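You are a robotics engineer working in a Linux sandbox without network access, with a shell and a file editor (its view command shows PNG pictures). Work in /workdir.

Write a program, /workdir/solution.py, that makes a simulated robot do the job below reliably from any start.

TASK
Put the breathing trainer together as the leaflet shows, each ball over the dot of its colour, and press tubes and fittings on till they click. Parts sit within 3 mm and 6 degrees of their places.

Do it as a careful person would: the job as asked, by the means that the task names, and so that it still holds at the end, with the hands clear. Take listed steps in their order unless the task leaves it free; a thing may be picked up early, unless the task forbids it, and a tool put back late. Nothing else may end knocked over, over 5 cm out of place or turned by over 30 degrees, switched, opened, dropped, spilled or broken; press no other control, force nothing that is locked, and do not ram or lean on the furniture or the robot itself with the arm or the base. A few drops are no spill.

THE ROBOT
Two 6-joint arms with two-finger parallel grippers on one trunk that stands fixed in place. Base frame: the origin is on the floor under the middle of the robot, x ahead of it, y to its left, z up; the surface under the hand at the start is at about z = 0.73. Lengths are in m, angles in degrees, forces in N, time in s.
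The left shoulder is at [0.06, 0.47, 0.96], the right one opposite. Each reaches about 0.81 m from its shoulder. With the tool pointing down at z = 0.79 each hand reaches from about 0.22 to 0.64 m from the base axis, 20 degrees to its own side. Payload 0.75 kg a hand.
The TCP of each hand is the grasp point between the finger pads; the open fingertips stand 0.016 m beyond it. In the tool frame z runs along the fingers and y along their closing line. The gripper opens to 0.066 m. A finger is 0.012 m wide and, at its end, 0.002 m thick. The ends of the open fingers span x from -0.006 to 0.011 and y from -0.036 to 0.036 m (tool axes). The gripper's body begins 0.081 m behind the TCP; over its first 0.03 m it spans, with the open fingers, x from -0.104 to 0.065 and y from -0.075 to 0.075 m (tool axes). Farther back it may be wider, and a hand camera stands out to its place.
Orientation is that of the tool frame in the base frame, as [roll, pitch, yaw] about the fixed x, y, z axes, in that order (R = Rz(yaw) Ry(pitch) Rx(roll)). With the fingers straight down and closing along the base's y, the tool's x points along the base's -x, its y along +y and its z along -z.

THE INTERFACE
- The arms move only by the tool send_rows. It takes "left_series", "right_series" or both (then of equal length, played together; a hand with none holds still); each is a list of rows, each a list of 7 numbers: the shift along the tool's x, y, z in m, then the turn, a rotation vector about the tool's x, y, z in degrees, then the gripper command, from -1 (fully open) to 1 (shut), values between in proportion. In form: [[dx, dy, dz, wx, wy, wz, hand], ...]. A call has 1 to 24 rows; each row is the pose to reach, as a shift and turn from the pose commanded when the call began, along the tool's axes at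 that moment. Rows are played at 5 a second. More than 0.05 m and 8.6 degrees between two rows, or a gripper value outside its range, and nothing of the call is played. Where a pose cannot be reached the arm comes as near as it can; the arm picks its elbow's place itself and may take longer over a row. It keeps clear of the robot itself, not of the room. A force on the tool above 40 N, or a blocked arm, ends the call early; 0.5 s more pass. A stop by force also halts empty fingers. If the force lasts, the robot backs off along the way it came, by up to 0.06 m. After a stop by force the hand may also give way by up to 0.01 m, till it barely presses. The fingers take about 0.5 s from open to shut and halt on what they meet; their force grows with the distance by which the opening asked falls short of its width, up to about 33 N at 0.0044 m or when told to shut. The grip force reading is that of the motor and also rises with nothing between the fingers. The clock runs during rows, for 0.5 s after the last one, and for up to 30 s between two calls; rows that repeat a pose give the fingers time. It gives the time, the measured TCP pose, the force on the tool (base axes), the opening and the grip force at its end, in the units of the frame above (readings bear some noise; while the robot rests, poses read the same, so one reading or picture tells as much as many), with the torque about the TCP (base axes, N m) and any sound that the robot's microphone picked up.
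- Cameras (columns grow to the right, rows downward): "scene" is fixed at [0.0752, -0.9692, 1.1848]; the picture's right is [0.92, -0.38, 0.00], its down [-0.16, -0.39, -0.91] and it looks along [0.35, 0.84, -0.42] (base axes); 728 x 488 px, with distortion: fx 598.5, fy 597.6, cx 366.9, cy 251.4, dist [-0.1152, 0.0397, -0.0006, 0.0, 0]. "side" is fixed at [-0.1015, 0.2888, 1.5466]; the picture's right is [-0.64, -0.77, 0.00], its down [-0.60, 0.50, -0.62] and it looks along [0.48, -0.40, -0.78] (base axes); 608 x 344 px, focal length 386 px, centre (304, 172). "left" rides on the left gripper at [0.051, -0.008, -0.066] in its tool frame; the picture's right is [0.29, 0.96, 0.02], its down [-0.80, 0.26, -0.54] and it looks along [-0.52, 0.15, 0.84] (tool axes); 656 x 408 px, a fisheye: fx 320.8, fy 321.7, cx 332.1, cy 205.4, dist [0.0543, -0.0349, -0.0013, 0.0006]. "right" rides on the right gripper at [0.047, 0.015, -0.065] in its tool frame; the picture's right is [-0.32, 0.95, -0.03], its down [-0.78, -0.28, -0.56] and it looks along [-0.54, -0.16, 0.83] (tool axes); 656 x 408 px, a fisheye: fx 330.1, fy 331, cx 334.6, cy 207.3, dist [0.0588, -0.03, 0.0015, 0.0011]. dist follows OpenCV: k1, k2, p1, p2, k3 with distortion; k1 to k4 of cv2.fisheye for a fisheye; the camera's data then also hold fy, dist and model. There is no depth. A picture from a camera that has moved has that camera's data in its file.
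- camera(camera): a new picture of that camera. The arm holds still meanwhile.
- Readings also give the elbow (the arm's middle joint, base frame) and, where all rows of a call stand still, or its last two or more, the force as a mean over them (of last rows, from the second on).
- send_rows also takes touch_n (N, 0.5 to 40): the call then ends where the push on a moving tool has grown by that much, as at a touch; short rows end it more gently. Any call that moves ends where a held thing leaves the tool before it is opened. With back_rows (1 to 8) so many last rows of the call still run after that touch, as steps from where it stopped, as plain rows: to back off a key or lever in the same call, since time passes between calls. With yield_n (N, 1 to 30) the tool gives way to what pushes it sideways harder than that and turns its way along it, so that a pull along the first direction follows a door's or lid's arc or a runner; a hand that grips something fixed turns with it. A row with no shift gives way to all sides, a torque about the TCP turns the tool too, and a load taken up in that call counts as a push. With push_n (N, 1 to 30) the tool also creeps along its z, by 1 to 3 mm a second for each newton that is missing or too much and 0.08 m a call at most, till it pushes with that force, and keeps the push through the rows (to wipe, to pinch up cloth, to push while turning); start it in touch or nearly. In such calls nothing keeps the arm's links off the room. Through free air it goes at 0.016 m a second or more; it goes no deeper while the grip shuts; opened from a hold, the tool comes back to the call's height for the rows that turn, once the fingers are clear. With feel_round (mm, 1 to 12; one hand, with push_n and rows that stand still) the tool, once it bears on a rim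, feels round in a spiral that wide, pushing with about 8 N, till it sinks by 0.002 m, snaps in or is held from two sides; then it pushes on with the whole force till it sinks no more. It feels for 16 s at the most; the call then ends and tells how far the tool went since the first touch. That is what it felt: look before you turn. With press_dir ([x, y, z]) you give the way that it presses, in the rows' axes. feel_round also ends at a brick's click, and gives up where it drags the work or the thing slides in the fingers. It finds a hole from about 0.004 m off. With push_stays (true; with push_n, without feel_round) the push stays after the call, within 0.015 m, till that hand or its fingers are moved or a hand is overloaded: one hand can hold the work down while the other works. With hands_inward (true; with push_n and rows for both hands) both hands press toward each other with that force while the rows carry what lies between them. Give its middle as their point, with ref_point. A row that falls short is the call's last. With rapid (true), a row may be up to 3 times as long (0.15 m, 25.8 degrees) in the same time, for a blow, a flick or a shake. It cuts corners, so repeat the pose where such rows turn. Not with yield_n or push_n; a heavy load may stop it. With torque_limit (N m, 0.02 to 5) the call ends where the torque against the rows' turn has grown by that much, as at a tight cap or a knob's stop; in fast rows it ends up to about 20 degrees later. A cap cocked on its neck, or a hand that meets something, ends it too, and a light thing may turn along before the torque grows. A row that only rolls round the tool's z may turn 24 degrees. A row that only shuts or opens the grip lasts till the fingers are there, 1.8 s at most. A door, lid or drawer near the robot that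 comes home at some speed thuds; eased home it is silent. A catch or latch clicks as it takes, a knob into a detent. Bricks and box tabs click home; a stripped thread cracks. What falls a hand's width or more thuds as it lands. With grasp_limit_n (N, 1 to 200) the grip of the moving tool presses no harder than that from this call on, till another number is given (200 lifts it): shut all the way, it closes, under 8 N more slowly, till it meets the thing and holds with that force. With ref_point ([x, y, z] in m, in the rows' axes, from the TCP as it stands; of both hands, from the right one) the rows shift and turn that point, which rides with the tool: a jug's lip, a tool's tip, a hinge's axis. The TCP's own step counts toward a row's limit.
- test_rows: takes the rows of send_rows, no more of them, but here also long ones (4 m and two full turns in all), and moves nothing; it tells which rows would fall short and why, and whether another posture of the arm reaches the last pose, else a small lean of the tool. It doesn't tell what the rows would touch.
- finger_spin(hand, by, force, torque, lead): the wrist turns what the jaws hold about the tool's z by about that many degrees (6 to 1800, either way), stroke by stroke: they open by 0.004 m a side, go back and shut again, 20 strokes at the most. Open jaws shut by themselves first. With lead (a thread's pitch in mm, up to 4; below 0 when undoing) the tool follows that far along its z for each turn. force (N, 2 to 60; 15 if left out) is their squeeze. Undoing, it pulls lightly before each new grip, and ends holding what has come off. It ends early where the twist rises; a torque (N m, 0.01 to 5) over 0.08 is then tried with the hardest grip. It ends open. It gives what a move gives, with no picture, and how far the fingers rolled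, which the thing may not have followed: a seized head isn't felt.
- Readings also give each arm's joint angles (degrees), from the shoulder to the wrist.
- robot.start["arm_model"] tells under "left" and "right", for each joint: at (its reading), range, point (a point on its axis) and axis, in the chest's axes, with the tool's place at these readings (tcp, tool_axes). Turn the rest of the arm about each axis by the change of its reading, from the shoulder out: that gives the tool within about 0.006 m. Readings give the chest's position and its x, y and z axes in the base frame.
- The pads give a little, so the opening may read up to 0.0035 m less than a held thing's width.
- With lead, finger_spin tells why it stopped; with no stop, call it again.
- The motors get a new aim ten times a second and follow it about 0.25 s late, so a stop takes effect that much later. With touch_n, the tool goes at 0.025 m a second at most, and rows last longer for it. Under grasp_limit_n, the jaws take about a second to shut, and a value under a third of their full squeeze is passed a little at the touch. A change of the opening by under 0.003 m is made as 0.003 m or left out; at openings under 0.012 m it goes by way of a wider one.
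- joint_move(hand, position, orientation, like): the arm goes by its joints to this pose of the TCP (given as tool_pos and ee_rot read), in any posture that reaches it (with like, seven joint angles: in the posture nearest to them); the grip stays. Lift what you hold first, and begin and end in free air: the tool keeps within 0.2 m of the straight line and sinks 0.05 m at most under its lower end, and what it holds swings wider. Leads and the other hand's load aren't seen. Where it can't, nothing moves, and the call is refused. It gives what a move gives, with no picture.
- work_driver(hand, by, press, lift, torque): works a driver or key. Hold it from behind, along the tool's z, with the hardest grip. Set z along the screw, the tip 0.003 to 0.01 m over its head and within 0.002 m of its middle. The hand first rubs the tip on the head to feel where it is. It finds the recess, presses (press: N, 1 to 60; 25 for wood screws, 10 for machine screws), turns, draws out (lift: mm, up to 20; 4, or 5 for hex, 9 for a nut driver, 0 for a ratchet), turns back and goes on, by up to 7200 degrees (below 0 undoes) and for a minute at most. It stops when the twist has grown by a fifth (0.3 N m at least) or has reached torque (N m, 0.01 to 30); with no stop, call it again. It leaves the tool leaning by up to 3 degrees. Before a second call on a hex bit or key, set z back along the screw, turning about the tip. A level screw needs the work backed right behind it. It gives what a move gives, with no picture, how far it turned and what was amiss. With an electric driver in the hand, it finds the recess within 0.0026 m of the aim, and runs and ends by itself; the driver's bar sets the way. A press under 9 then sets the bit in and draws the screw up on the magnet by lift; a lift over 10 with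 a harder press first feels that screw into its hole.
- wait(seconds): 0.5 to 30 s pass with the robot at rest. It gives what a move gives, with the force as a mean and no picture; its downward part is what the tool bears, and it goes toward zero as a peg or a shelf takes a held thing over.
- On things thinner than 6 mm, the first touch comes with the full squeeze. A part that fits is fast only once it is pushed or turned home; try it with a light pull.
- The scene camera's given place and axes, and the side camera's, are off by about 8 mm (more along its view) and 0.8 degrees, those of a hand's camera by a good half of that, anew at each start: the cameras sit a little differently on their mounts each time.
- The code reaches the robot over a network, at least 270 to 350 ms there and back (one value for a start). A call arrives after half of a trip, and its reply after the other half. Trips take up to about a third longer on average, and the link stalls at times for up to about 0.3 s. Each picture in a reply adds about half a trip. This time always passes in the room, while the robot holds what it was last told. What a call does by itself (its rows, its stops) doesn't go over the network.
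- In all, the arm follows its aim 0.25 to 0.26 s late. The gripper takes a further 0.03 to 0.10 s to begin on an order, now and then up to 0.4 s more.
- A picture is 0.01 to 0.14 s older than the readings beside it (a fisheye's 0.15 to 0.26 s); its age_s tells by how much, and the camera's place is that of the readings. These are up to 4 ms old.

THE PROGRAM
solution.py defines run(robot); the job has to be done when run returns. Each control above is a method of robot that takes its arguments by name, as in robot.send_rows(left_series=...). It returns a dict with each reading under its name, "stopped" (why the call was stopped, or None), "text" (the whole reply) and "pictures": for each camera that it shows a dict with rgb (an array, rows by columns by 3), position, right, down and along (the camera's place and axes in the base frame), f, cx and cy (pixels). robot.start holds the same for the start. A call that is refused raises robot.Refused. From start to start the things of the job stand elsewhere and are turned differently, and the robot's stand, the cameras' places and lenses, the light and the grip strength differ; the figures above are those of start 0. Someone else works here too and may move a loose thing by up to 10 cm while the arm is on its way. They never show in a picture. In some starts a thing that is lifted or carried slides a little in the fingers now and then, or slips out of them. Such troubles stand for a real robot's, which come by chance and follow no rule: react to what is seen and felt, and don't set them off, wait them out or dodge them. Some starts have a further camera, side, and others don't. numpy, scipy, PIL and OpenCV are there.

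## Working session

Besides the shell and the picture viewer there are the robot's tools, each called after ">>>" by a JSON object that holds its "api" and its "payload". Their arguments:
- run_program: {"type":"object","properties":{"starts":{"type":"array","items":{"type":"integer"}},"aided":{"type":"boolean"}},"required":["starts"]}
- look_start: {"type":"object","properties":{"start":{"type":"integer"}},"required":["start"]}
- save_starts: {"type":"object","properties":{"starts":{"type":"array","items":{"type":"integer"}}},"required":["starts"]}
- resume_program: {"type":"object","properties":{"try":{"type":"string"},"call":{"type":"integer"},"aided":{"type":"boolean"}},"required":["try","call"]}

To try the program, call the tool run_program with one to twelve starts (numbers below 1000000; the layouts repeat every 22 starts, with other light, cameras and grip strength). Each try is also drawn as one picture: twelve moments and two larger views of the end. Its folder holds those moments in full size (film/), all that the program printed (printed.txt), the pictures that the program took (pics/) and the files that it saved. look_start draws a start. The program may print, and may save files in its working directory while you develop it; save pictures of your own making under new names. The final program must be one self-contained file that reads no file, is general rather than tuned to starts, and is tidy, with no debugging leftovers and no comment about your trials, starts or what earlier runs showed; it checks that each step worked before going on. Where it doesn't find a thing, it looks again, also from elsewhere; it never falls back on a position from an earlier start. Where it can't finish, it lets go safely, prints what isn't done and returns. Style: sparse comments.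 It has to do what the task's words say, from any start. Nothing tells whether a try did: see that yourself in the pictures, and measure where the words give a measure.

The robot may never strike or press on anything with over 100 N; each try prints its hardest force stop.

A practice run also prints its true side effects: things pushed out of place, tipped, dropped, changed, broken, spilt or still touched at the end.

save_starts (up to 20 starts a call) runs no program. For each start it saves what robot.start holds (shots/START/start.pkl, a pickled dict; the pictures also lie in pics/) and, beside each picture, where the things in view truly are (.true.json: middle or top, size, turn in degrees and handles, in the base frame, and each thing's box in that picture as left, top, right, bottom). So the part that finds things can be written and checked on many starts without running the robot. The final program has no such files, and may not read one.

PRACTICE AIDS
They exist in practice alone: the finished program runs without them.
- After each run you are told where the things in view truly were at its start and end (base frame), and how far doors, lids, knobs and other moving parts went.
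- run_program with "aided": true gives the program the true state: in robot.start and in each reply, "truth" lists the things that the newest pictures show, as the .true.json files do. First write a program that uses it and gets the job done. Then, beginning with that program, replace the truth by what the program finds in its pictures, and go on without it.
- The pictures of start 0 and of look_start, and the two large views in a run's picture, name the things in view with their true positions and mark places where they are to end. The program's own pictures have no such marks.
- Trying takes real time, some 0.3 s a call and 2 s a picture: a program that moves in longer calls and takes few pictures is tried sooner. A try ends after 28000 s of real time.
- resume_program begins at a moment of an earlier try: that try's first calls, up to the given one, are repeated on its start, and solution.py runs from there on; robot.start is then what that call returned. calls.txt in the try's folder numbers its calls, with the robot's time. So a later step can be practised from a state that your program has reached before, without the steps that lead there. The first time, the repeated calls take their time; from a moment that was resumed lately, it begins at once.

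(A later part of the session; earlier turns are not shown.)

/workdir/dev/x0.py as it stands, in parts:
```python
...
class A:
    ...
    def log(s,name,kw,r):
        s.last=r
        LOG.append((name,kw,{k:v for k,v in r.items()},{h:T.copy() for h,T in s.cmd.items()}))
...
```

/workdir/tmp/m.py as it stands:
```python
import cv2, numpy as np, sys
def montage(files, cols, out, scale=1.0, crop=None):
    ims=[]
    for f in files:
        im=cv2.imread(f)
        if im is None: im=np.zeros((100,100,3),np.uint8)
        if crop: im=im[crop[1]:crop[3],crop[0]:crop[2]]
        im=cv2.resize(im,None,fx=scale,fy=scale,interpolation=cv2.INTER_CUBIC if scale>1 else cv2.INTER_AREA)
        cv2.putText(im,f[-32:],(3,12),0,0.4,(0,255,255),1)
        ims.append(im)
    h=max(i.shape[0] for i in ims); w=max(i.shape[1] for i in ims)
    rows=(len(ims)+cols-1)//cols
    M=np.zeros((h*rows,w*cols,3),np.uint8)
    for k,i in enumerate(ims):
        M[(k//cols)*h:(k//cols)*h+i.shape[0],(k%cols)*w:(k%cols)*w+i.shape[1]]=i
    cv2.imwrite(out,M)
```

View /workdir/tmp/a.png

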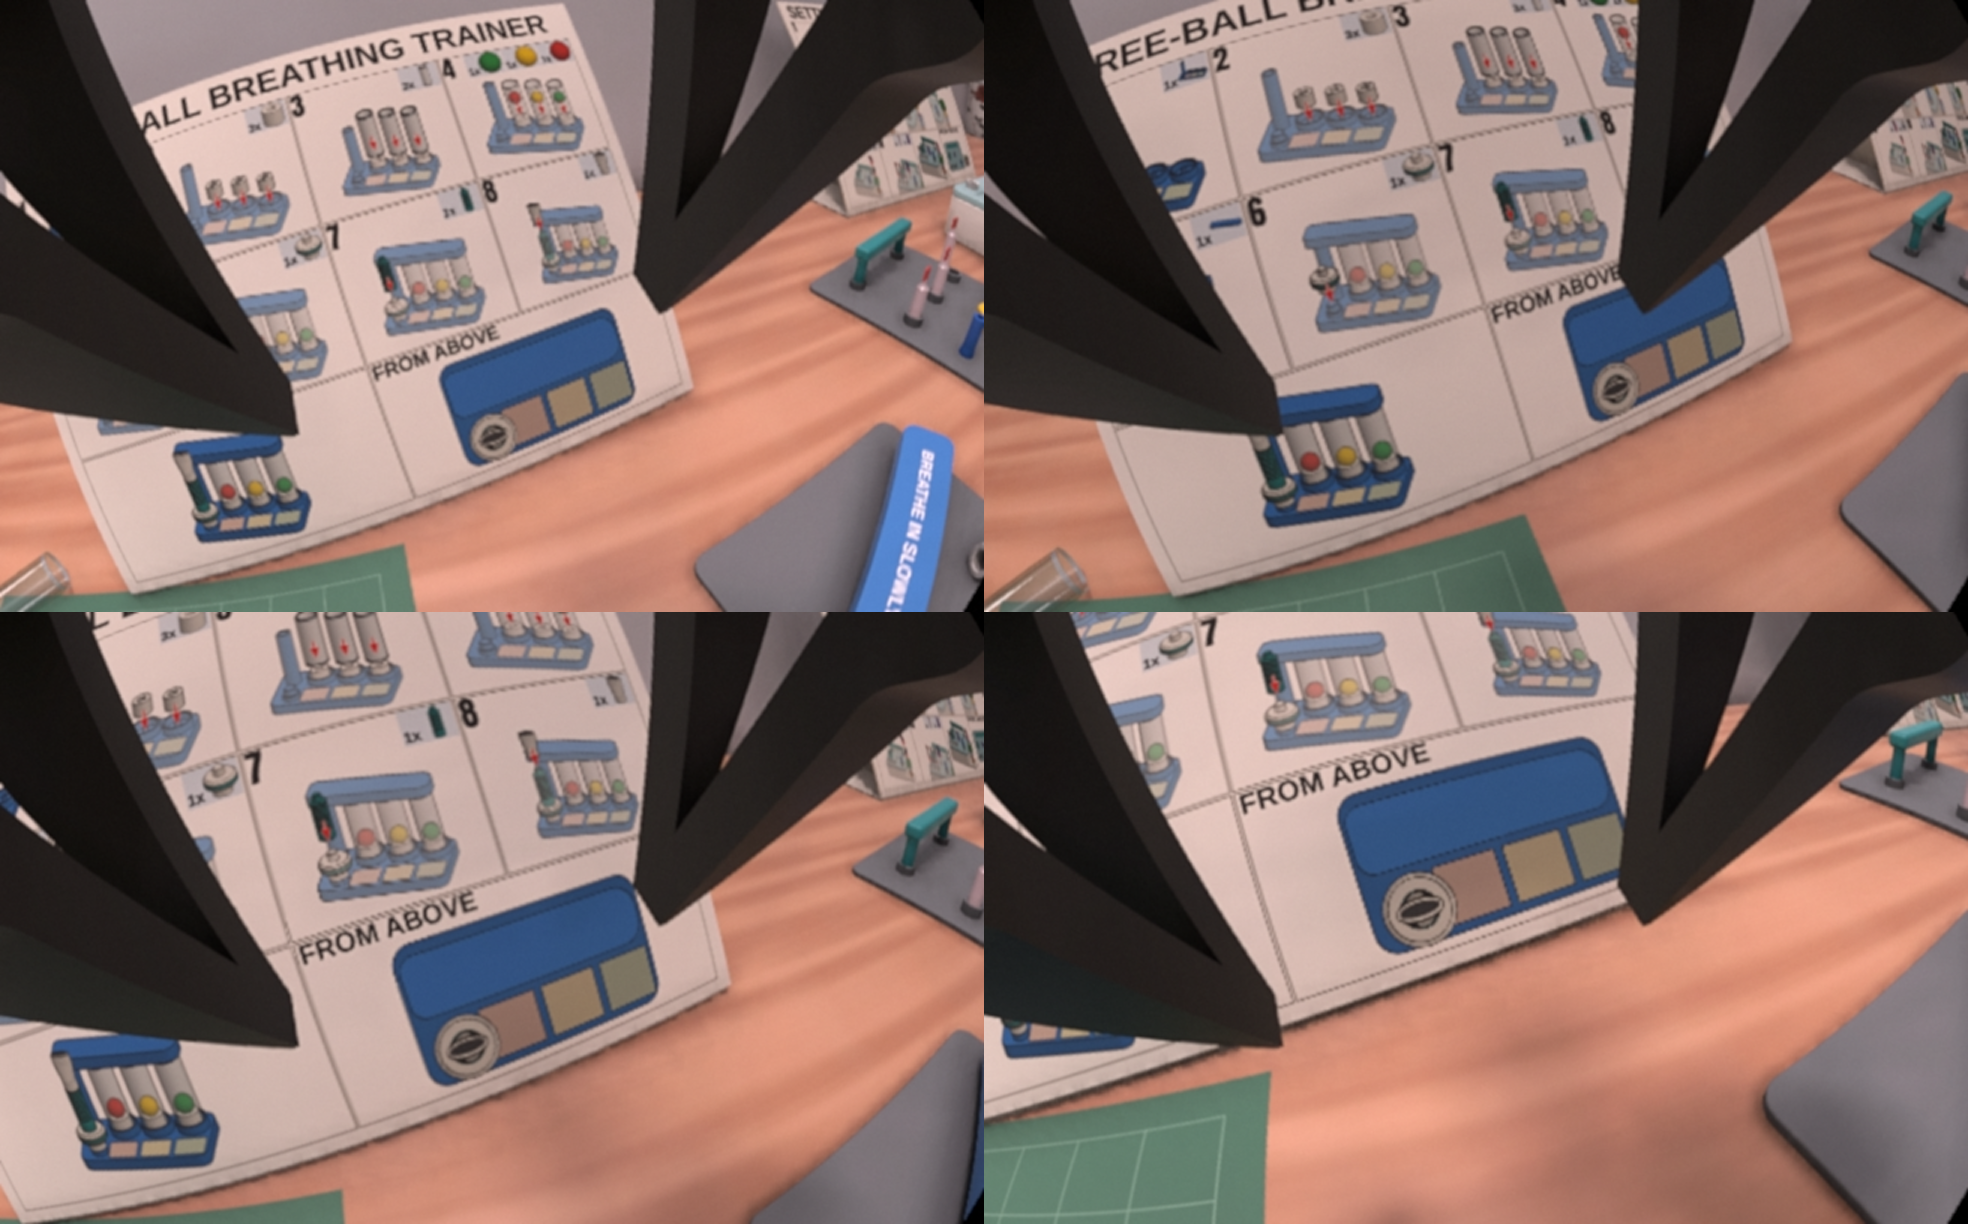

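View /workdir/tmp/b.png

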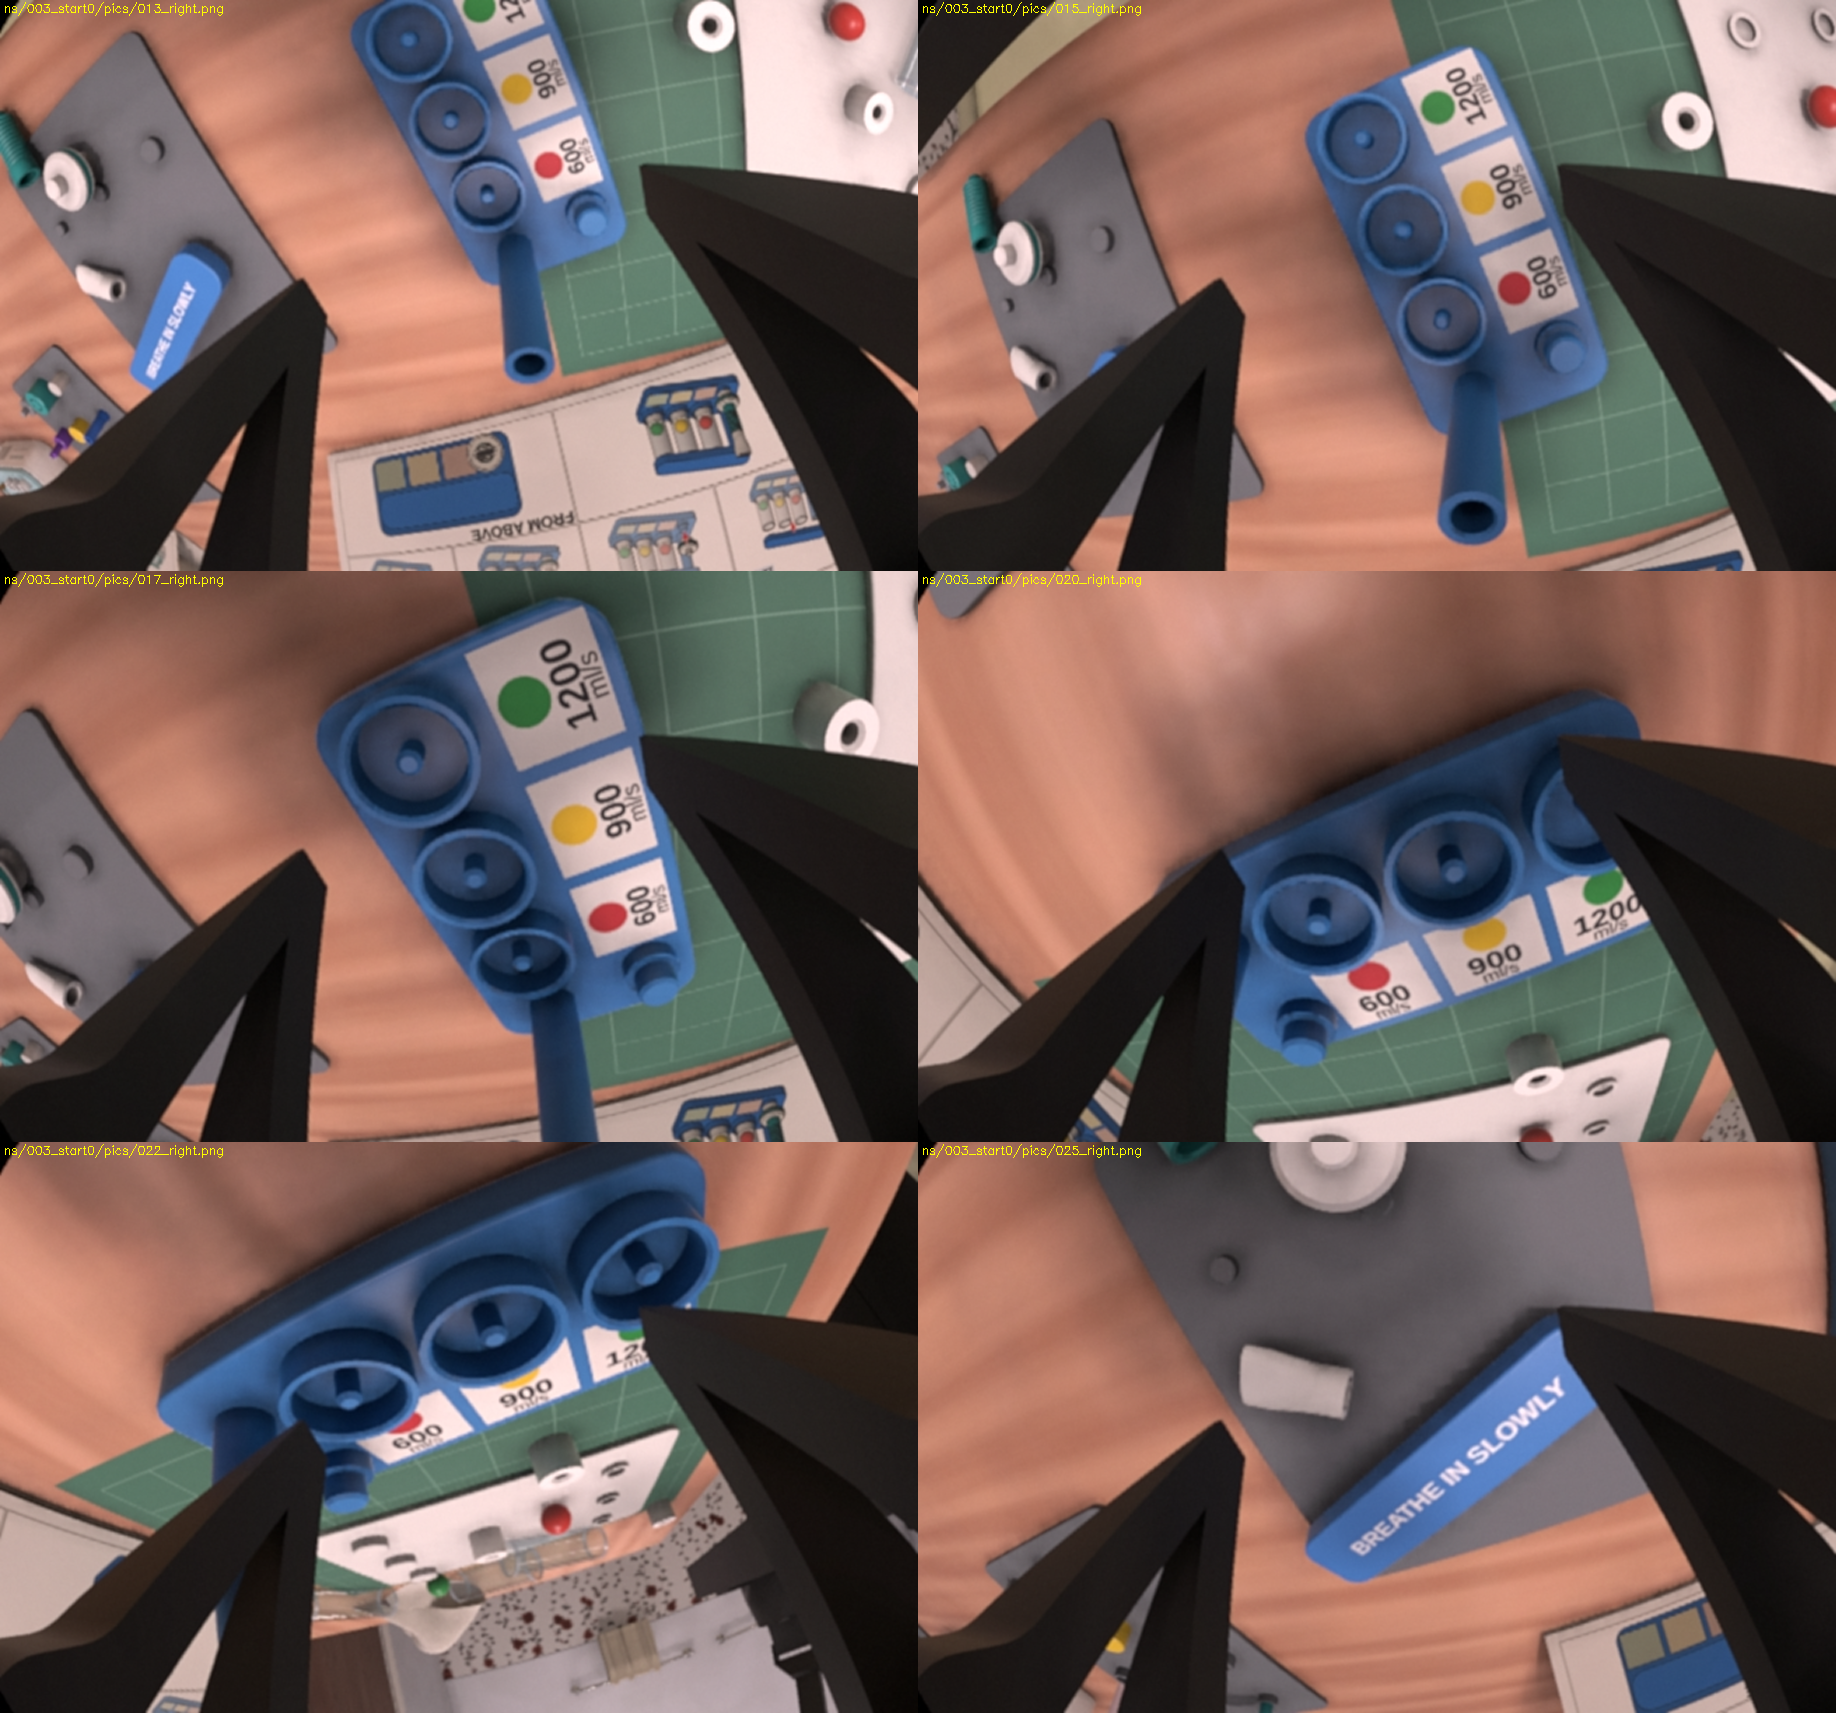

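View /workdir/tmp/c.png

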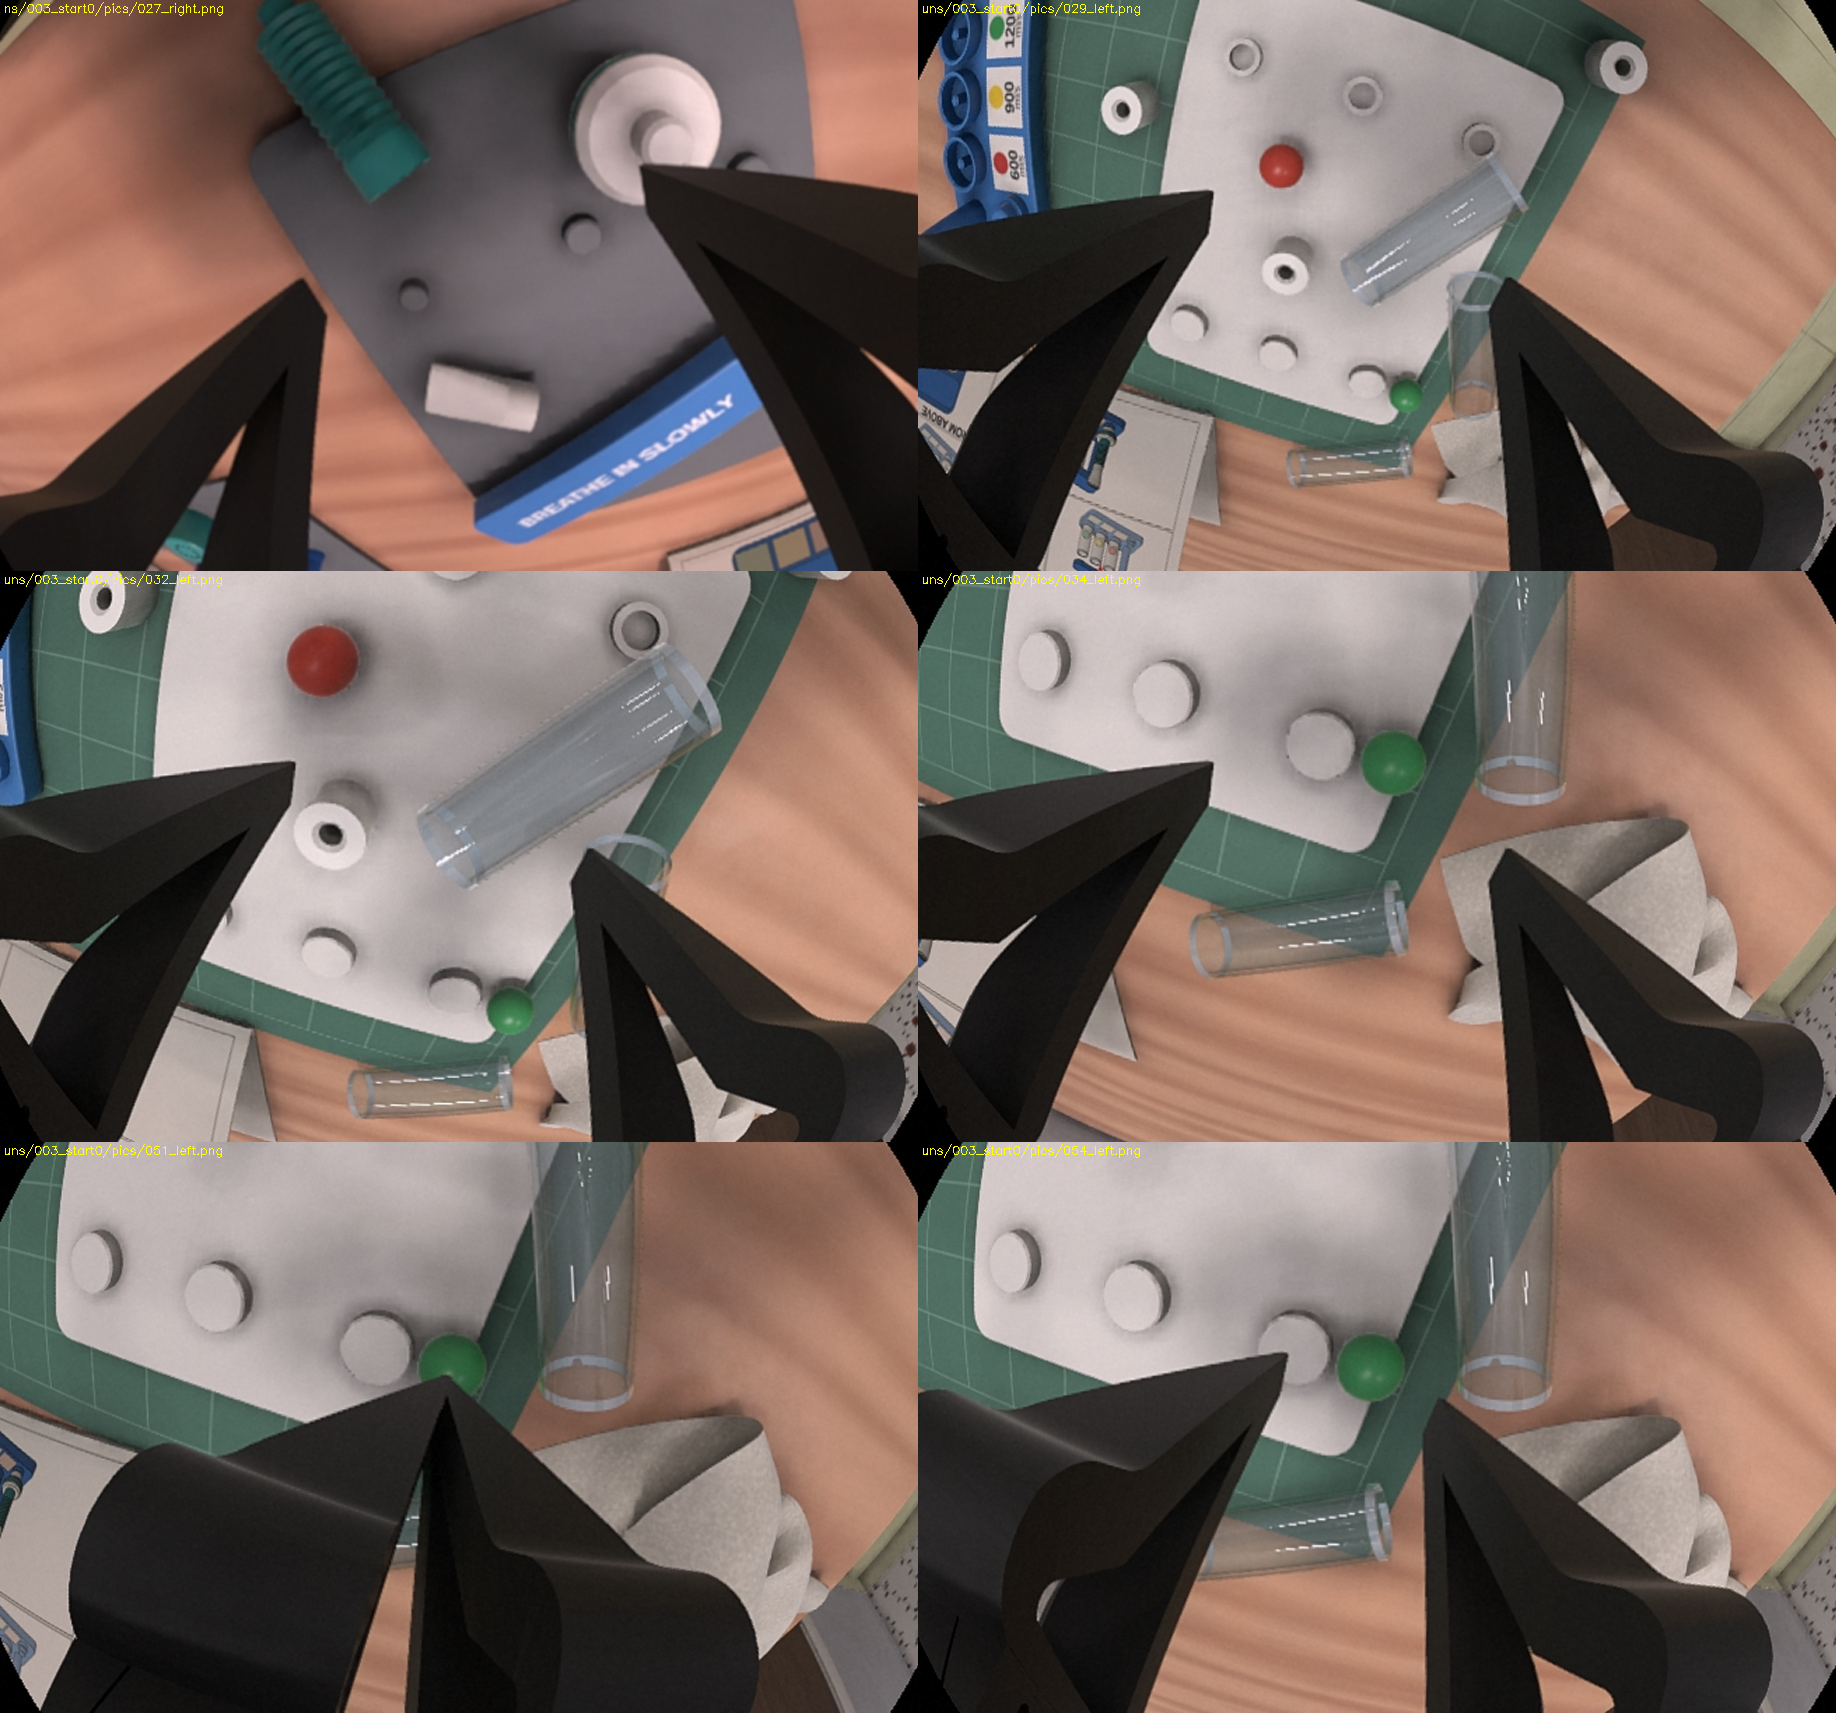

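```bash
cd /workdir; cat > dev/kin0.py <<'E'
import numpy as np, pickle
from scipy.spatial.transform import Rotation as Rot
J=[0,1,3,4,5,6]
def pose(r,h):
    T=np.eye(4); T[:3,:3]=Rot.from_euler('xyz',r[h+'_ee_rot'],degrees=True).as_matrix(); T[:3,3]=r[h+'_tool_pos']; return T
class Kin:
    def __init__(s,start,h):
        m=start['arm_model'][h]; c=np.array(start['chest position'])
        s.q0=np.radians(m['at'])[J]; s.p=np.array(m['point'])[J]+c; s.a=np.array(m['axis'])[J]; s.a/=np.linalg.norm(s.a,axis=1)[:,None]
        s.T=np.eye(4); s.T[:3,:3]=Rot.from_matrix(np.array(m['tool_axes']).T).as_matrix(); s.T[:3,3]=np.array(m['tcp'])+c
    def fk(s,q,jac=False):
        T=np.eye(4); P=[];A=[]
        for i in range(6):
            P.append(T[:3,:3]@s.p[i]+T[:3,3]);A.append(T[:3,:3]@s.a[i])
            R=Rot.from_rotvec(s.a[i]*(q[i]-s.q0[i])).as_matrix(); E=np.eye(4);E[:3,:3]=R;E[:3,3]=s.p[i]-R@s.p[i]; T=T@E
        T=T@s.T
        if jac: return T,np.vstack([np.cross(A,T[:3,3]-np.array(P)).T,np.array(A).T])
        return T
    def ik(s,G,q):
        q=np.array(q)
        for _ in range(20):
            T,Jm=s.fk(q,True); e=np.r_[G[:3,3]-T[:3,3],Rot.from_matrix(G[:3,:3]@T[:3,:3].T).as_rotvec()]
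            q=q+np.linalg.solve(Jm,e)
            if np.abs(e).max()<1e-7:break
        return q
E
cd dev; python3 -c "
from kin0 import *
np.set_printoptions(precision=2,suppress=True,linewidth=200)
st=pickle.load(open('../shots/0/start.pkl','rb')); L=pickle.load(open('../runs/003_start0/log.pkl','rb'))
K={h:Kin(st,h) for h in('left','right')}
for n,kw,r,cmd in L:
    if n!='rows':continue
    h=kw['h']; q=np.radians(r[h+'_joint angles'])[J]; T=K[h].fk(q); M=pose(r,h)
    qm=K[h].ik(M,q); qc=K[h].ik(cmd[h],q)
    print(h[0],'fkerr',(T[:3,3]-M[:3,3])*1000,'qc',np.degrees(qc),'q-qc',np.degrees(qm-qc))
for s in range(4):
    st=pickle.load(open('../shots/%d/start.pkl'%s,'rb'))
    for h in K:
        k=Kin(st,h); T,Jm=k.fk(np.zeros(6),True); print(s,h,T[:3,3]*1000,T[:3,:3].ravel(), st[h+'_tool_pos'],st[h+'_ee_rot'],st['chest position'])
"
```

```text
r fkerr [ 0.52 -0.06  0.49] qc [ 34.89   9.38 103.2  -18.92  48.11  45.15] q-qc [-0.26 -0.29 -0.52  1.17  1.19 -1.2 ]
r fkerr [0.07 0.14 0.45] qc [ 40.16  25.67  84.52 -20.2   52.01  50.13] q-qc [-0.24 -0.05  0.34  0.8   0.76 -1.  ]
r fkerr [-0.08 -0.19  0.27] qc [ 28.04  20.3   97.44 -17.5   41.27  39.06] q-qc [-0.13  1.4  -0.56  0.56  1.05 -0.66]
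r fkerr [-0.18 -0.36 -0.34] qc [ 29.36  26.21 106.06 -26.03  28.12  50.28] q-qc [-0.24 -0.44 -0.27  1.53  1.02 -1.53]
r fkerr [ 0.49 -0.02  0.18] qc [28.82 21.27 81.86  0.02 76.9  28.77] q-qc [ 0.23  0.83  0.67 -0.06  0.47 -0.16]
r fkerr [-0.28 -0.03 -0.47] qc [43.03 14.64 97.99  0.03 67.4  42.98] q-qc [-0.35  1.43 -1.14  0.06  1.42 -0.79]
r fkerr [0.26 0.23 0.06] qc [34.7  33.51 79.28 13.95 88.27 31.63] q-qc [ 0.09 -0.07  0.33 -0.35  0.67  0.38]
r fkerr [ 0.04 -0.16  0.06] qc [ 46.05  21.18 110.23   0.04  48.62  45.98] q-qc [-0.02  1.23 -0.64  0.33  1.17 -0.04]
r fkerr [0.15 0.19 0.27] qc [ 35.73  24.46 109.6   -0.05  45.96 -54.28] q-qc [ 0.26 -0.26  0.16  0.06  1.18  0.22]
r fkerr [-0.3   0.04 -0.26] qc [  22.15   22.18  121.67   52.16   35.83 -111.1 ] q-qc [ 0.1   0.31 -0.8  -2.1   0.81  1.74]
r fkerr [ 0.18 -0.07  0.03] qc [  3.95   2.69 130.96   0.    46.39   3.91] q-qc [ 0.39  0.71  0.05  0.15  0.84 -0.02]
r fkerr [ 0.32 -0.22 -0.31] qc [  0.01  -0.76 147.54  -0.    33.27  -0.03] q-qc [-0.09 -0.23 -1.02  0.17  2.15 -0.32]
l fkerr [ 0.37  0.03 -0.64] qc [54.73 34.13 74.33  0.03 71.56 54.67] q-qc [-0.01 -0.39 -0.58 -0.01  1.33 -0.2 ]
l fkerr [ 0.24  0.53 -0.86] qc [50.34 45.71 67.23  0.03 67.08 50.28] q-qc [ 0.12 -0.4   0.27 -0.02  1.41  0.12]
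l fkerr [ 0.08 -0.38 -0.04] qc [39.29 53.59 49.95  0.02 76.49 39.24] q-qc [-0.1  -0.15 -0.14 -0.07  0.99  0.01]
l fkerr [-0.02 -0.28 -0.14] qc [39.36 53.37 50.38  0.02 76.28 39.3 ] q-qc [-0.16  0.11 -0.67 -0.07  1.26 -0.15]
l fkerr [-0.14 -0.65 -0.04] qc [39.42 53.14 50.81  0.02 76.07 39.37] q-qc [-0.16  0.3  -1.01 -0.07  1.42 -0.15]
l fkerr [-0.37 -0.27 -0.26] qc [39.48 52.93 51.24  0.02 75.86 39.43] q-qc [-0.24  0.5  -1.14 -0.01  1.43 -0.24]
l fkerr [ 0.31  0.34 -0.4 ] qc [39.55 52.71 51.66  0.02 75.66 39.49] q-qc [-0.2   0.75 -1.06 -0.04  1.37 -0.29]
l fkerr [ 0.27  0.33 -0.31] qc [39.47 52.53 52.01  0.02 75.49 39.42] q-qc [-0.14  0.96 -1.14  0.01  1.47 -0.25]
l fkerr [ 0.17  0.3  -0.41] qc [39.39 52.36 52.35  0.02 75.33 39.34] q-qc [-0.06  1.02 -0.6  -0.02  1.14 -0.17]
l fkerr [ 0.17  0.3  -0.41] qc [39.31 52.18 52.69  0.02 75.16 39.26] q-qc [ 0.02  1.2  -0.94 -0.02  1.3  -0.09]
l fkerr [0.42 0.22 0.37] qc [39.24 52.01 53.02  0.02 75.   39.18] q-qc [ 0.12  1.38 -0.43 -0.06  1.03 -0.08]
l fkerr [ 0.22  0.39 -0.51] qc [39.24 51.94 52.96  0.02 75.13 39.18] q-qc [ 0.12  1.46 -0.37 -0.06  0.89 -0.08]
l fkerr [ 0.32  0.29 -0.61] qc [39.24 51.86 52.91  0.02 75.26 39.18] q-qc [ 0.12  1.49 -0.24 -0.06  0.74 -0.08]
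l fkerr [ 0.25  0.31 -0.6 ] qc [39.24 51.79 52.85  0.02 75.39 39.18] q-qc [ 0.12  1.62 -0.3  -0.08  0.8  -0.07]
l fkerr [ 0.28  0.43 -0.88] qc [39.24 51.72 52.79  0.02 75.52 39.18] q-qc [ 0.11  1.66 -0.24 -0.01  0.78 -0.1 ]
l fkerr [ 0.38  0.17 -0.76] qc [39.24 51.72 52.79  0.02 75.52 39.18] q-qc [ 0.1   1.3   0.11  0.08  0.59 -0.14]
l fkerr [ 0.56 -0.04 -0.27] qc [39.24 51.72 52.79  0.02 75.52 39.18] q-qc [ 0.1   1.36 -0.01  0.08  0.65 -0.14]
0 left [ 119.65  469.92 1759.68] [ 1.  0. -0. -0.  1. -0.  0.  0.  1.] [0.3457, 0.0663, 1.0192] [179.3, -0.5, 179.8] [0.0001, 0.0, 0.9599]
0 right [ 119.43 -470.05 1759.6 ] [ 1. -0. -0.  0.  1.  0.  0. -0.  1.] [0.3829, -0.3122, 1.0151] [-179.6, -0.9, -179.9] [0.0001, 0.0, 0.9599]
1 left [ 119.34  470.1  1759.68] [ 1.  0. -0. -0.  1. -0.  0.  0.  1.] [0.3706, 0.1916, 1.0014] [179.3, -0.7, 179.8] [-0.0001, 0.0001, 0.9601]
1 right [ 119.28 -469.93 1759.94] [ 1. -0. -0.  0.  1. -0.  0.  0.  1.] [0.3665, -0.1996, 1.0302] [-179.3, -0.7, -179.8] [-0.0001, 0.0001, 0.9601]
2 left [ 119.58  470.23 1759.67] [ 1.  0. -0. -0.  1.  0.  0. -0.  1.] [0.3602, 0.2108, 1.04] [179.5, -0.6, 179.8] [0.0001, 0.0002, 0.96]
2 right [ 119.76 -469.81 1759.77] [ 1. -0. -0.  0.  1.  0.  0. -0.  1.] [0.3325, -0.1172, 0.9917] [-179.2, -0.5, -179.8] [0.0001, 0.0002, 0.96]
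3 left [ 119.56  470.08 1759.81] [ 1.  0. -0. -0.  1.  0.  0. -0.  1.] [0.3359, 0.1084, 1.0056] [179.2, -0.5, 179.8] [0.0, 0.0001, 0.9601]
3 right [ 119.54 -469.96 1759.78] [ 1. -0. -0.  0.  1. -0.  0.  0.  1.] [0.4043, -0.214, 0.9745] [-179.5, -0.6, -179.8] [0.0, 0.0001, 0.9601]
```

```bash
cd /workdir
cat > dev/h.py <<'E'
import numpy as np, pickle, time
from scipy.spatial.transform import Rotation as Rot
np.set_printoptions(precision=2,suppress=True,linewidth=200)
LOG=[]
def down(yaw=0,pitch=0):
    return Rot.from_euler('z',yaw,degrees=True).as_matrix()@Rot.from_euler('y',pitch,degrees=True).as_matrix()@np.diag([-1.,1,-1])
def TT(p,R):
    T=np.eye(4);T[:3,:3]=R;T[:3,3]=p;return T
class Arm:
    def __init__(s,robot,h):
        s.r=robot;s.h=h;s.k=Kin(robot.start,h);s.last=robot.start;s.g=-1;s.cmd=pose(robot.start,h)
    def q(s):
        return s.k.ik(pose(s.last,s.h),np.radians(s.last[s.h+'_joint angles'])[J])
    def qc(s): return s.k.ik(s.cmd,s.q())
    def log(s,n,kw,r):
        if 't' in r: s.last=r
        LOG.append(dict(n=n,h=s.h,kw=kw,r=dict(r),cmd=s.cmd.copy(),q=s.q(),qc=s.qc(),T=pose(s.last,s.h)))
    def sync(s,T):
        r=s.r.joint_move(hand=s.h,position=list(T[:3,3]),orientation=list(Rot.from_matrix(T[:3,:3]).as_euler('xyz',degrees=True)))
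        s.cmd=T.copy(); s.log('jm',{},r); return r
    def send(s,Ts,tag='',**kw):
        C=np.linalg.inv(s.cmd); rows=[]
        for T in Ts:
            D=C@T; rows.append([float(x) for x in list(D[:3,3])+list(Rot.from_matrix(D[:3,:3]).as_rotvec(degrees=True))+[s.g]])
        r=s.r.send_rows(**{s.h+'_series':rows},**kw); s.cmd=Ts[-1].copy(); s.log(tag,dict(rows=rows,**kw),r); return r
    def sendq(s,qs,tag='',**kw): return s.send([s.k.fk(q) for q in qs],tag,**kw)
    def go(s,G,step=0.03,hold=0,tag='',**kw):
        T=s.cmd; d=G[:3,3]-T[:3,3]; w=Rot.from_matrix(T[:3,:3].T@G[:3,:3]).as_rotvec()
        n=int(max(1,np.ceil(np.linalg.norm(d)/step),np.ceil(np.degrees(np.linalg.norm(w))/8)))
        Ts=[TT(T[:3,3]+d*k/n,T[:3,:3]@Rot.from_rotvec(w*k/n).as_matrix()) for k in list(range(1,n+1))+[n]*hold]
        while Ts: r=s.send(Ts[:24],tag,**kw); Ts=Ts[24:]
        return r
    def cam(s,c=None):
        r=s.r.camera(camera=c or s.h); s.log('cam',dict(c=c or s.h),r); return r
    def show(s,tag=''):
        r=s.last; print(tag,'t',r['t'],'p',np.array(r[s.h+'_tool_pos'])*1000,'dq',np.degrees(s.q()-s.qc()),'F',r[s.h+'_ft_force'],r[s.h+'_wrist_torque'],r['stopped'])
def dump(): pickle.dump(LOG,open('log.pkl','wb'))
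E
cat > dev/x1.py <<'E'
def run(robot):
    a=Arm(robot,'left'); rad=np.radians
    a.sync(TT([0.42,0.0,0.92],down())); a.show('sync'); print(a.last['text'])
    q0=a.qc(); one=np.ones(6)
    for n in (1,3,6,12):
        for sg in (1,-1,1):
            a.sendq([q0+sg*rad(3)*one*k/3 for k in (1,2,3)]); a.show('out')
            a.sendq([q0+sg*rad(3)*one*(1-k/n) for k in range(1,n+1)] if n>1 else [q0+sg*rad(1.5)*one,q0]); a.show('back n=%d sg=%d'%(n,sg))
    for k in range(1,21):
        a.sendq([q0+rad(0.15*k)*one]); a.show('ramp+ %d'%k)
    for k in range(19,-11,-1):
        a.sendq([q0+rad(0.15*k)*one]); a.show('ramp- %d'%k)
    alt=np.array([1,1,-1,1,1,1])
    for rep in range(4):
        sg=(-1)**rep
        a.sendq([q0+sg*rad(2)*alt]*2)
        a.sendq([q0+sg*rad(A)*alt*(-1)**i for i,A in enumerate(np.linspace(2,0,12))]); a.show('dither1')
    for rep in range(4):
        sg=(-1)**rep
        a.sendq([q0+sg*rad(2)*alt]*2)
        a.sendq([q0+sg*rad(A)*alt*(-1)**i for i,A in enumerate(np.linspace(1.8,0,10)) for _ in (0,1)]); a.show('dither2')
    robot.wait(seconds=1)
    a.g=1; a.sync(TT([0.30,0.30,0.80],down())); a.go(TT([0.30,0.30,0.76],down())); a.show('over')
    for z in np.arange(0.755,0.66,-0.007):
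        a.go(TT([0.30,0.30,z],down()),hold=2); a.show('press %.3f'%z)
        if a.last['stopped'] or np.linalg.norm(a.last['left_ft_force'])>28: break
    print(a.last['text']); a.cam()
    a.go(TT([0.30,0.30,0.80],down())); a.show('up')
    r=a.go(TT([0.30,0.30,0.72],down()),step=0.005,touch_n=3); a.show('touch'); print(r['text'])
    r=a.send([a.cmd]*10,push_n=10); print(r['text'])
    r=a.send([a.cmd]*10,push_n=20); print(r['text'])
    r=a.send([a.cmd]*2); print(r['text'])
    r=a.go(a.cmd@TT([0,0,-0.05],np.eye(3))); print(r['text'])
    dump()
E
cat dev/kin0.py dev/h.py dev/x1.py > solution.py
```

```text
(no output)
```

>>> {"api": "run_program", "payload": {"starts": [0]}}

```text
start 0: the program crashed; ended at 0 s after 1 calls; force stops 0; side effects: none; picture: runs/004_start0/film.png
truly, at the start (base frame, m): breathing trainer base middle [0.386, -0.19, 0.785], turned -176.0 degrees; ball seat middle [0.427, 0.028, 0.745], turned 6.0 degrees; red ball middle [0.373, 0.015, 0.746], turned -85.0 degrees; ball seat middle [0.275, 0.154, 0.74], turned -77.0 degrees; yellow ball middle [0.261, -0.069, 0.741], turned 150.0 degrees; ball seat middle [0.362, -0.075, 0.74], turned -167.0 degrees; green ball middle [0.499, 0.118, 0.746], turned 168.0 degrees; clear tube middle [0.45, 0.146, 0.748], turned -24.0 degrees; clear tube middle [0.384, 0.095, 0.751], turned -126.0 degrees; clear tube middle [0.586, 0.101, 0.745], turned -60.0 degrees; trainer head middle [0.424, -0.453, 0.746], turned 118.0 degrees; round filter middle [0.294, -0.449, 0.753], turned 65.0 degrees; ribbed neck middle [0.243, -0.498, 0.745], turned -163.0 degrees; flat mouthpiece middle [0.369, -0.499, 0.744], turned -28.0 degrees; white tube board middle [0.414,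 0.038, 0.736], turned -94.0 degrees; grey fittings board middle [0.371, -0.443, 0.736], turned -88.0 degrees
truly, at the end (base frame, m): breathing trainer base middle [0.386, -0.19, 0.785], turned -176.0 degrees; ball seat middle [0.427, 0.028, 0.745], turned 6.0 degrees; red ball middle [0.373, 0.015, 0.746], turned -85.0 degrees; ball seat middle [0.275, 0.154, 0.74], turned -77.0 degrees; yellow ball middle [0.261, -0.069, 0.741], turned 150.0 degrees; ball seat middle [0.362, -0.075, 0.74], turned -167.0 degrees; green ball middle [0.499, 0.118, 0.746], turned 168.0 degrees; clear tube middle [0.45, 0.146, 0.748], turned -24.0 degrees; clear tube middle [0.384, 0.095, 0.751], turned -126.0 degrees; clear tube middle [0.586, 0.101, 0.745], turned -60.0 degrees; trainer head middle [0.424, -0.453, 0.746], turned 118.0 degrees; round filter middle [0.294, -0.449, 0.753], turned 65.0 degrees; ribbed neck middle [0.243, -0.498, 0.745], turned -163.0 degrees; flat mouthpiece middle [0.369, -0.499, 0.744], turned -28.0 degrees; white tube board middle [0.414, 0.038, 0.736], turned -94.0 degrees; grey fittings board middle [0.371, -0.443, 0.736], turned -88.0 degrees
Traceback (most recent call last):
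  File "solution.py", line 65, in run
    a.sync(TT([0.42,0.0,0.92],down())); a.show('sync'); print(a.last['text'])
    ~~~~~~^^^^^^^^^^^^^^^^^^^^^^^^^^^^
  File "solution.py", line 44, in sync
    r=s.r.joint_move(hand=s.h,position=list(T[:3,3]),orientation=list(Rot.from_matrix(T[:3,:3]).as_euler('xyz',degrees=True)))
Refused: it found no way there; nothing moved
```

```bash
cd /workdir; python3 - <<'E'
s=open('dev/h.py').read()
s=s.replace("""    def sync(s,T):
        r=""","""    def sync(s,T):
        try: return s.sync1(T)
        except s.r.Refused as e:
            print('refused',e); s.go(T)
            try: return s.sync1(T)
            except s.r.Refused as e: print('refused again',e)
    def sync1(s,T):
        r=""")
open('dev/h.py','w').write(s)
E
cat dev/kin0.py dev/h.py dev/x1.py > solution.py
```

```text
(no output)
```

>>> {"api": "run_program", "payload": {"starts": [0]}}

```text
start 0: the program crashed; ended at 103 s after 78 calls; force stops 0; side effects: none; picture: runs/005_start0/film.png
truly, at the start (base frame, m): breathing trainer base middle [0.386, -0.19, 0.785], turned -176.0 degrees; ball seat middle [0.427, 0.028, 0.745], turned 6.0 degrees; red ball middle [0.373, 0.015, 0.746], turned -85.0 degrees; ball seat middle [0.275, 0.154, 0.74], turned -77.0 degrees; yellow ball middle [0.261, -0.069, 0.741], turned 150.0 degrees; ball seat middle [0.362, -0.075, 0.74], turned -167.0 degrees; green ball middle [0.499, 0.118, 0.746], turned 168.0 degrees; clear tube middle [0.45, 0.146, 0.748], turned -24.0 degrees; clear tube middle [0.384, 0.095, 0.751], turned -126.0 degrees; clear tube middle [0.586, 0.101, 0.745], turned -60.0 degrees; trainer head middle [0.424, -0.453, 0.746], turned 118.0 degrees; round filter middle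 [0.294, -0.449, 0.753], turned 65.0 degrees; ribbed neck middle [0.243, -0.498, 0.745], turned -163.0 degrees; flat mouthpiece middle [0.369, -0.499, 0.744], turned -28.0 degrees; white tube board middle [0.414, 0.038, 0.736], turned -94.0 degrees; grey fittings board middle [0.371, -0.443, 0.736], turned -88.0 degrees
truly, at the end (base frame, m): breathing trainer base middle [0.386, -0.19, 0.785], turned -176.0 degrees; ball seat middle [0.427, 0.028, 0.745], turned 6.0 degrees; red ball middle [0.373, 0.015, 0.746], turned -85.0 degrees; ball seat middle [0.275, 0.154, 0.74], turned -77.0 degrees; yellow ball middle [0.261, -0.069, 0.741], turned 150.0 degrees; ball seat middle [0.362, -0.075, 0.74], turned -167.0 degrees; green ball middle [0.499, 0.118, 0.746], turned 168.0 degrees; clear tube middle [0.45, 0.146, 0.748], turned -24.0 degrees; clear tube middle [0.384, 0.095, 0.751], turned -126.0 degrees; clear tube middle [0.586, 0.101, 0.745], turned -60.0 degrees; trainer head middle [0.424, -0.453, 0.746], turned 118.0 degrees; round filter middle [0.294, -0.449, 0.753], turned 65.0 degrees; ribbed neck middle [0.243, -0.498, 0.745], turned -163.0 degrees; flat mouthpiece middle [0.369, -0.499, 0.744], turned -28.0 degrees; white tube board middle [0.414, 0.038, 0.736], turned -94.0 degrees; grey fittings board middle [0.371, -0.443, 0.736], turned -88.0 degrees
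.73  0.21] F [5.4, -6.7, -1.0] [0.06, 0.11, -0.01] None
ramp- 1 t 89.4 p [401.3  14.1 910.1] dq [ 0.37 -5.75 12.33  0.18 -4.65  0.17] F [4.4, -6.0, -1.6] [0.06, 0.13, 0.01] None
ramp- 0 t 90.5 p [403.7  13.2 915.2] dq [ 0.4  -6.21 12.65  0.25 -5.12  0.22] F [6.5, -10.2, 0.6] [0.06, 0.12, 0.02] None
ramp- -1 t 91.6 p [406.6  13.9 917.6] dq [ 0.31 -6.61 13.4   0.3  -5.72  0.22] F [6.6, -8.8, 0.3] [0.08, 0.08, 0.03] None
ramp- -2 t 92.7 p [407.7  13.8 921.5] dq [ 0.47 -6.2  12.3   0.22 -4.76  0.35] F [-1.0, 1.4, -1.6] [-0.13, -0.07, 0.01] None
ramp- -3 t 93.9 p [411.5  15.4 924.2] dq [ 0.29 -6.09 12.01  0.17 -4.53  0.25] F [4.8, -7.2, 0.1] [0.05, 0.1, -0.02] None
ramp- -4 t 95.0 p [413.7  16.1 923.4] dq [ 0.25 -5.94 12.31  0.22 -4.73  0.31] F [1.1, -0.5, -1.3] [-0.1, -0.06, -0.01] None
ramp- -5 t 96.1 p [415.5  16.3 924.7] dq [ 0.24 -5.89 12.39  0.4  -4.78  0.2 ] F [2.0, -3.0, -1.3] [0.0, 0.03, 0.02] None
ramp- -6 t 97.3 p [418.9  17.6 927.3] dq [ 0.09 -5.91 12.39  0.42 -4.79  0.13] F [6.1, -8.5, -0.1] [0.09, 0.13, 0.01] None
ramp- -7 t 98.4 p [420.4  17.1 931.1] dq [ 0.26 -6.52 13.27  0.25 -5.51  0.26] F [7.1, -8.5, 0.6] [0.08, 0.1, 0.01] None
ramp- -8 t 99.6 p [423.2  17.9 936.8] dq [ 0.13 -6.02 11.67  0.44 -4.31  0.12] F [-0.4, -0.3, -1.9] [-0.06, -0.01, 0.01] None
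ramp- -9 t 100.7 p [424.7  17.8 940.2] dq [ 0.32 -5.91 11.26  0.17 -4.01  0.23] F [3.5, -4.4, 1.2] [0.07, 0.11, 0.03] None
ramp- -10 t 102.0 p [428.1  19.4 938.9] dq [ 0.14 -6.08 12.28  0.23 -4.77  0.15] F [6.4, -9.0, -0.1] [0.09, 0.13, 0.01] None
Traceback (most recent call last):
  File "solution.py", line 84, in run
    a.sendq([q0+sg*rad(2)*alt]*2)
    ~~~~~~~^^^^^^^^^^^^^^^^^^^^^^
  File "solution.py", line 57, in sendq
    def sendq(s,qs,tag='',**kw): return s.send([s.k.fk(q) for q in qs],tag,**kw)
                                        ~~~~~~^^^^^^^^^^^^^^^^^^^^^^^^^^^^^^^^^^
  File "solution.py", line 56, in send
    r=s.r.send_rows(**{s.h+'_series':rows},**kw); s.cmd=Ts[-1].copy(); s.log(tag,dict(rows=rows,**kw),r); return r
Refused: row 1 steps farther than a row can; nothing moved
```

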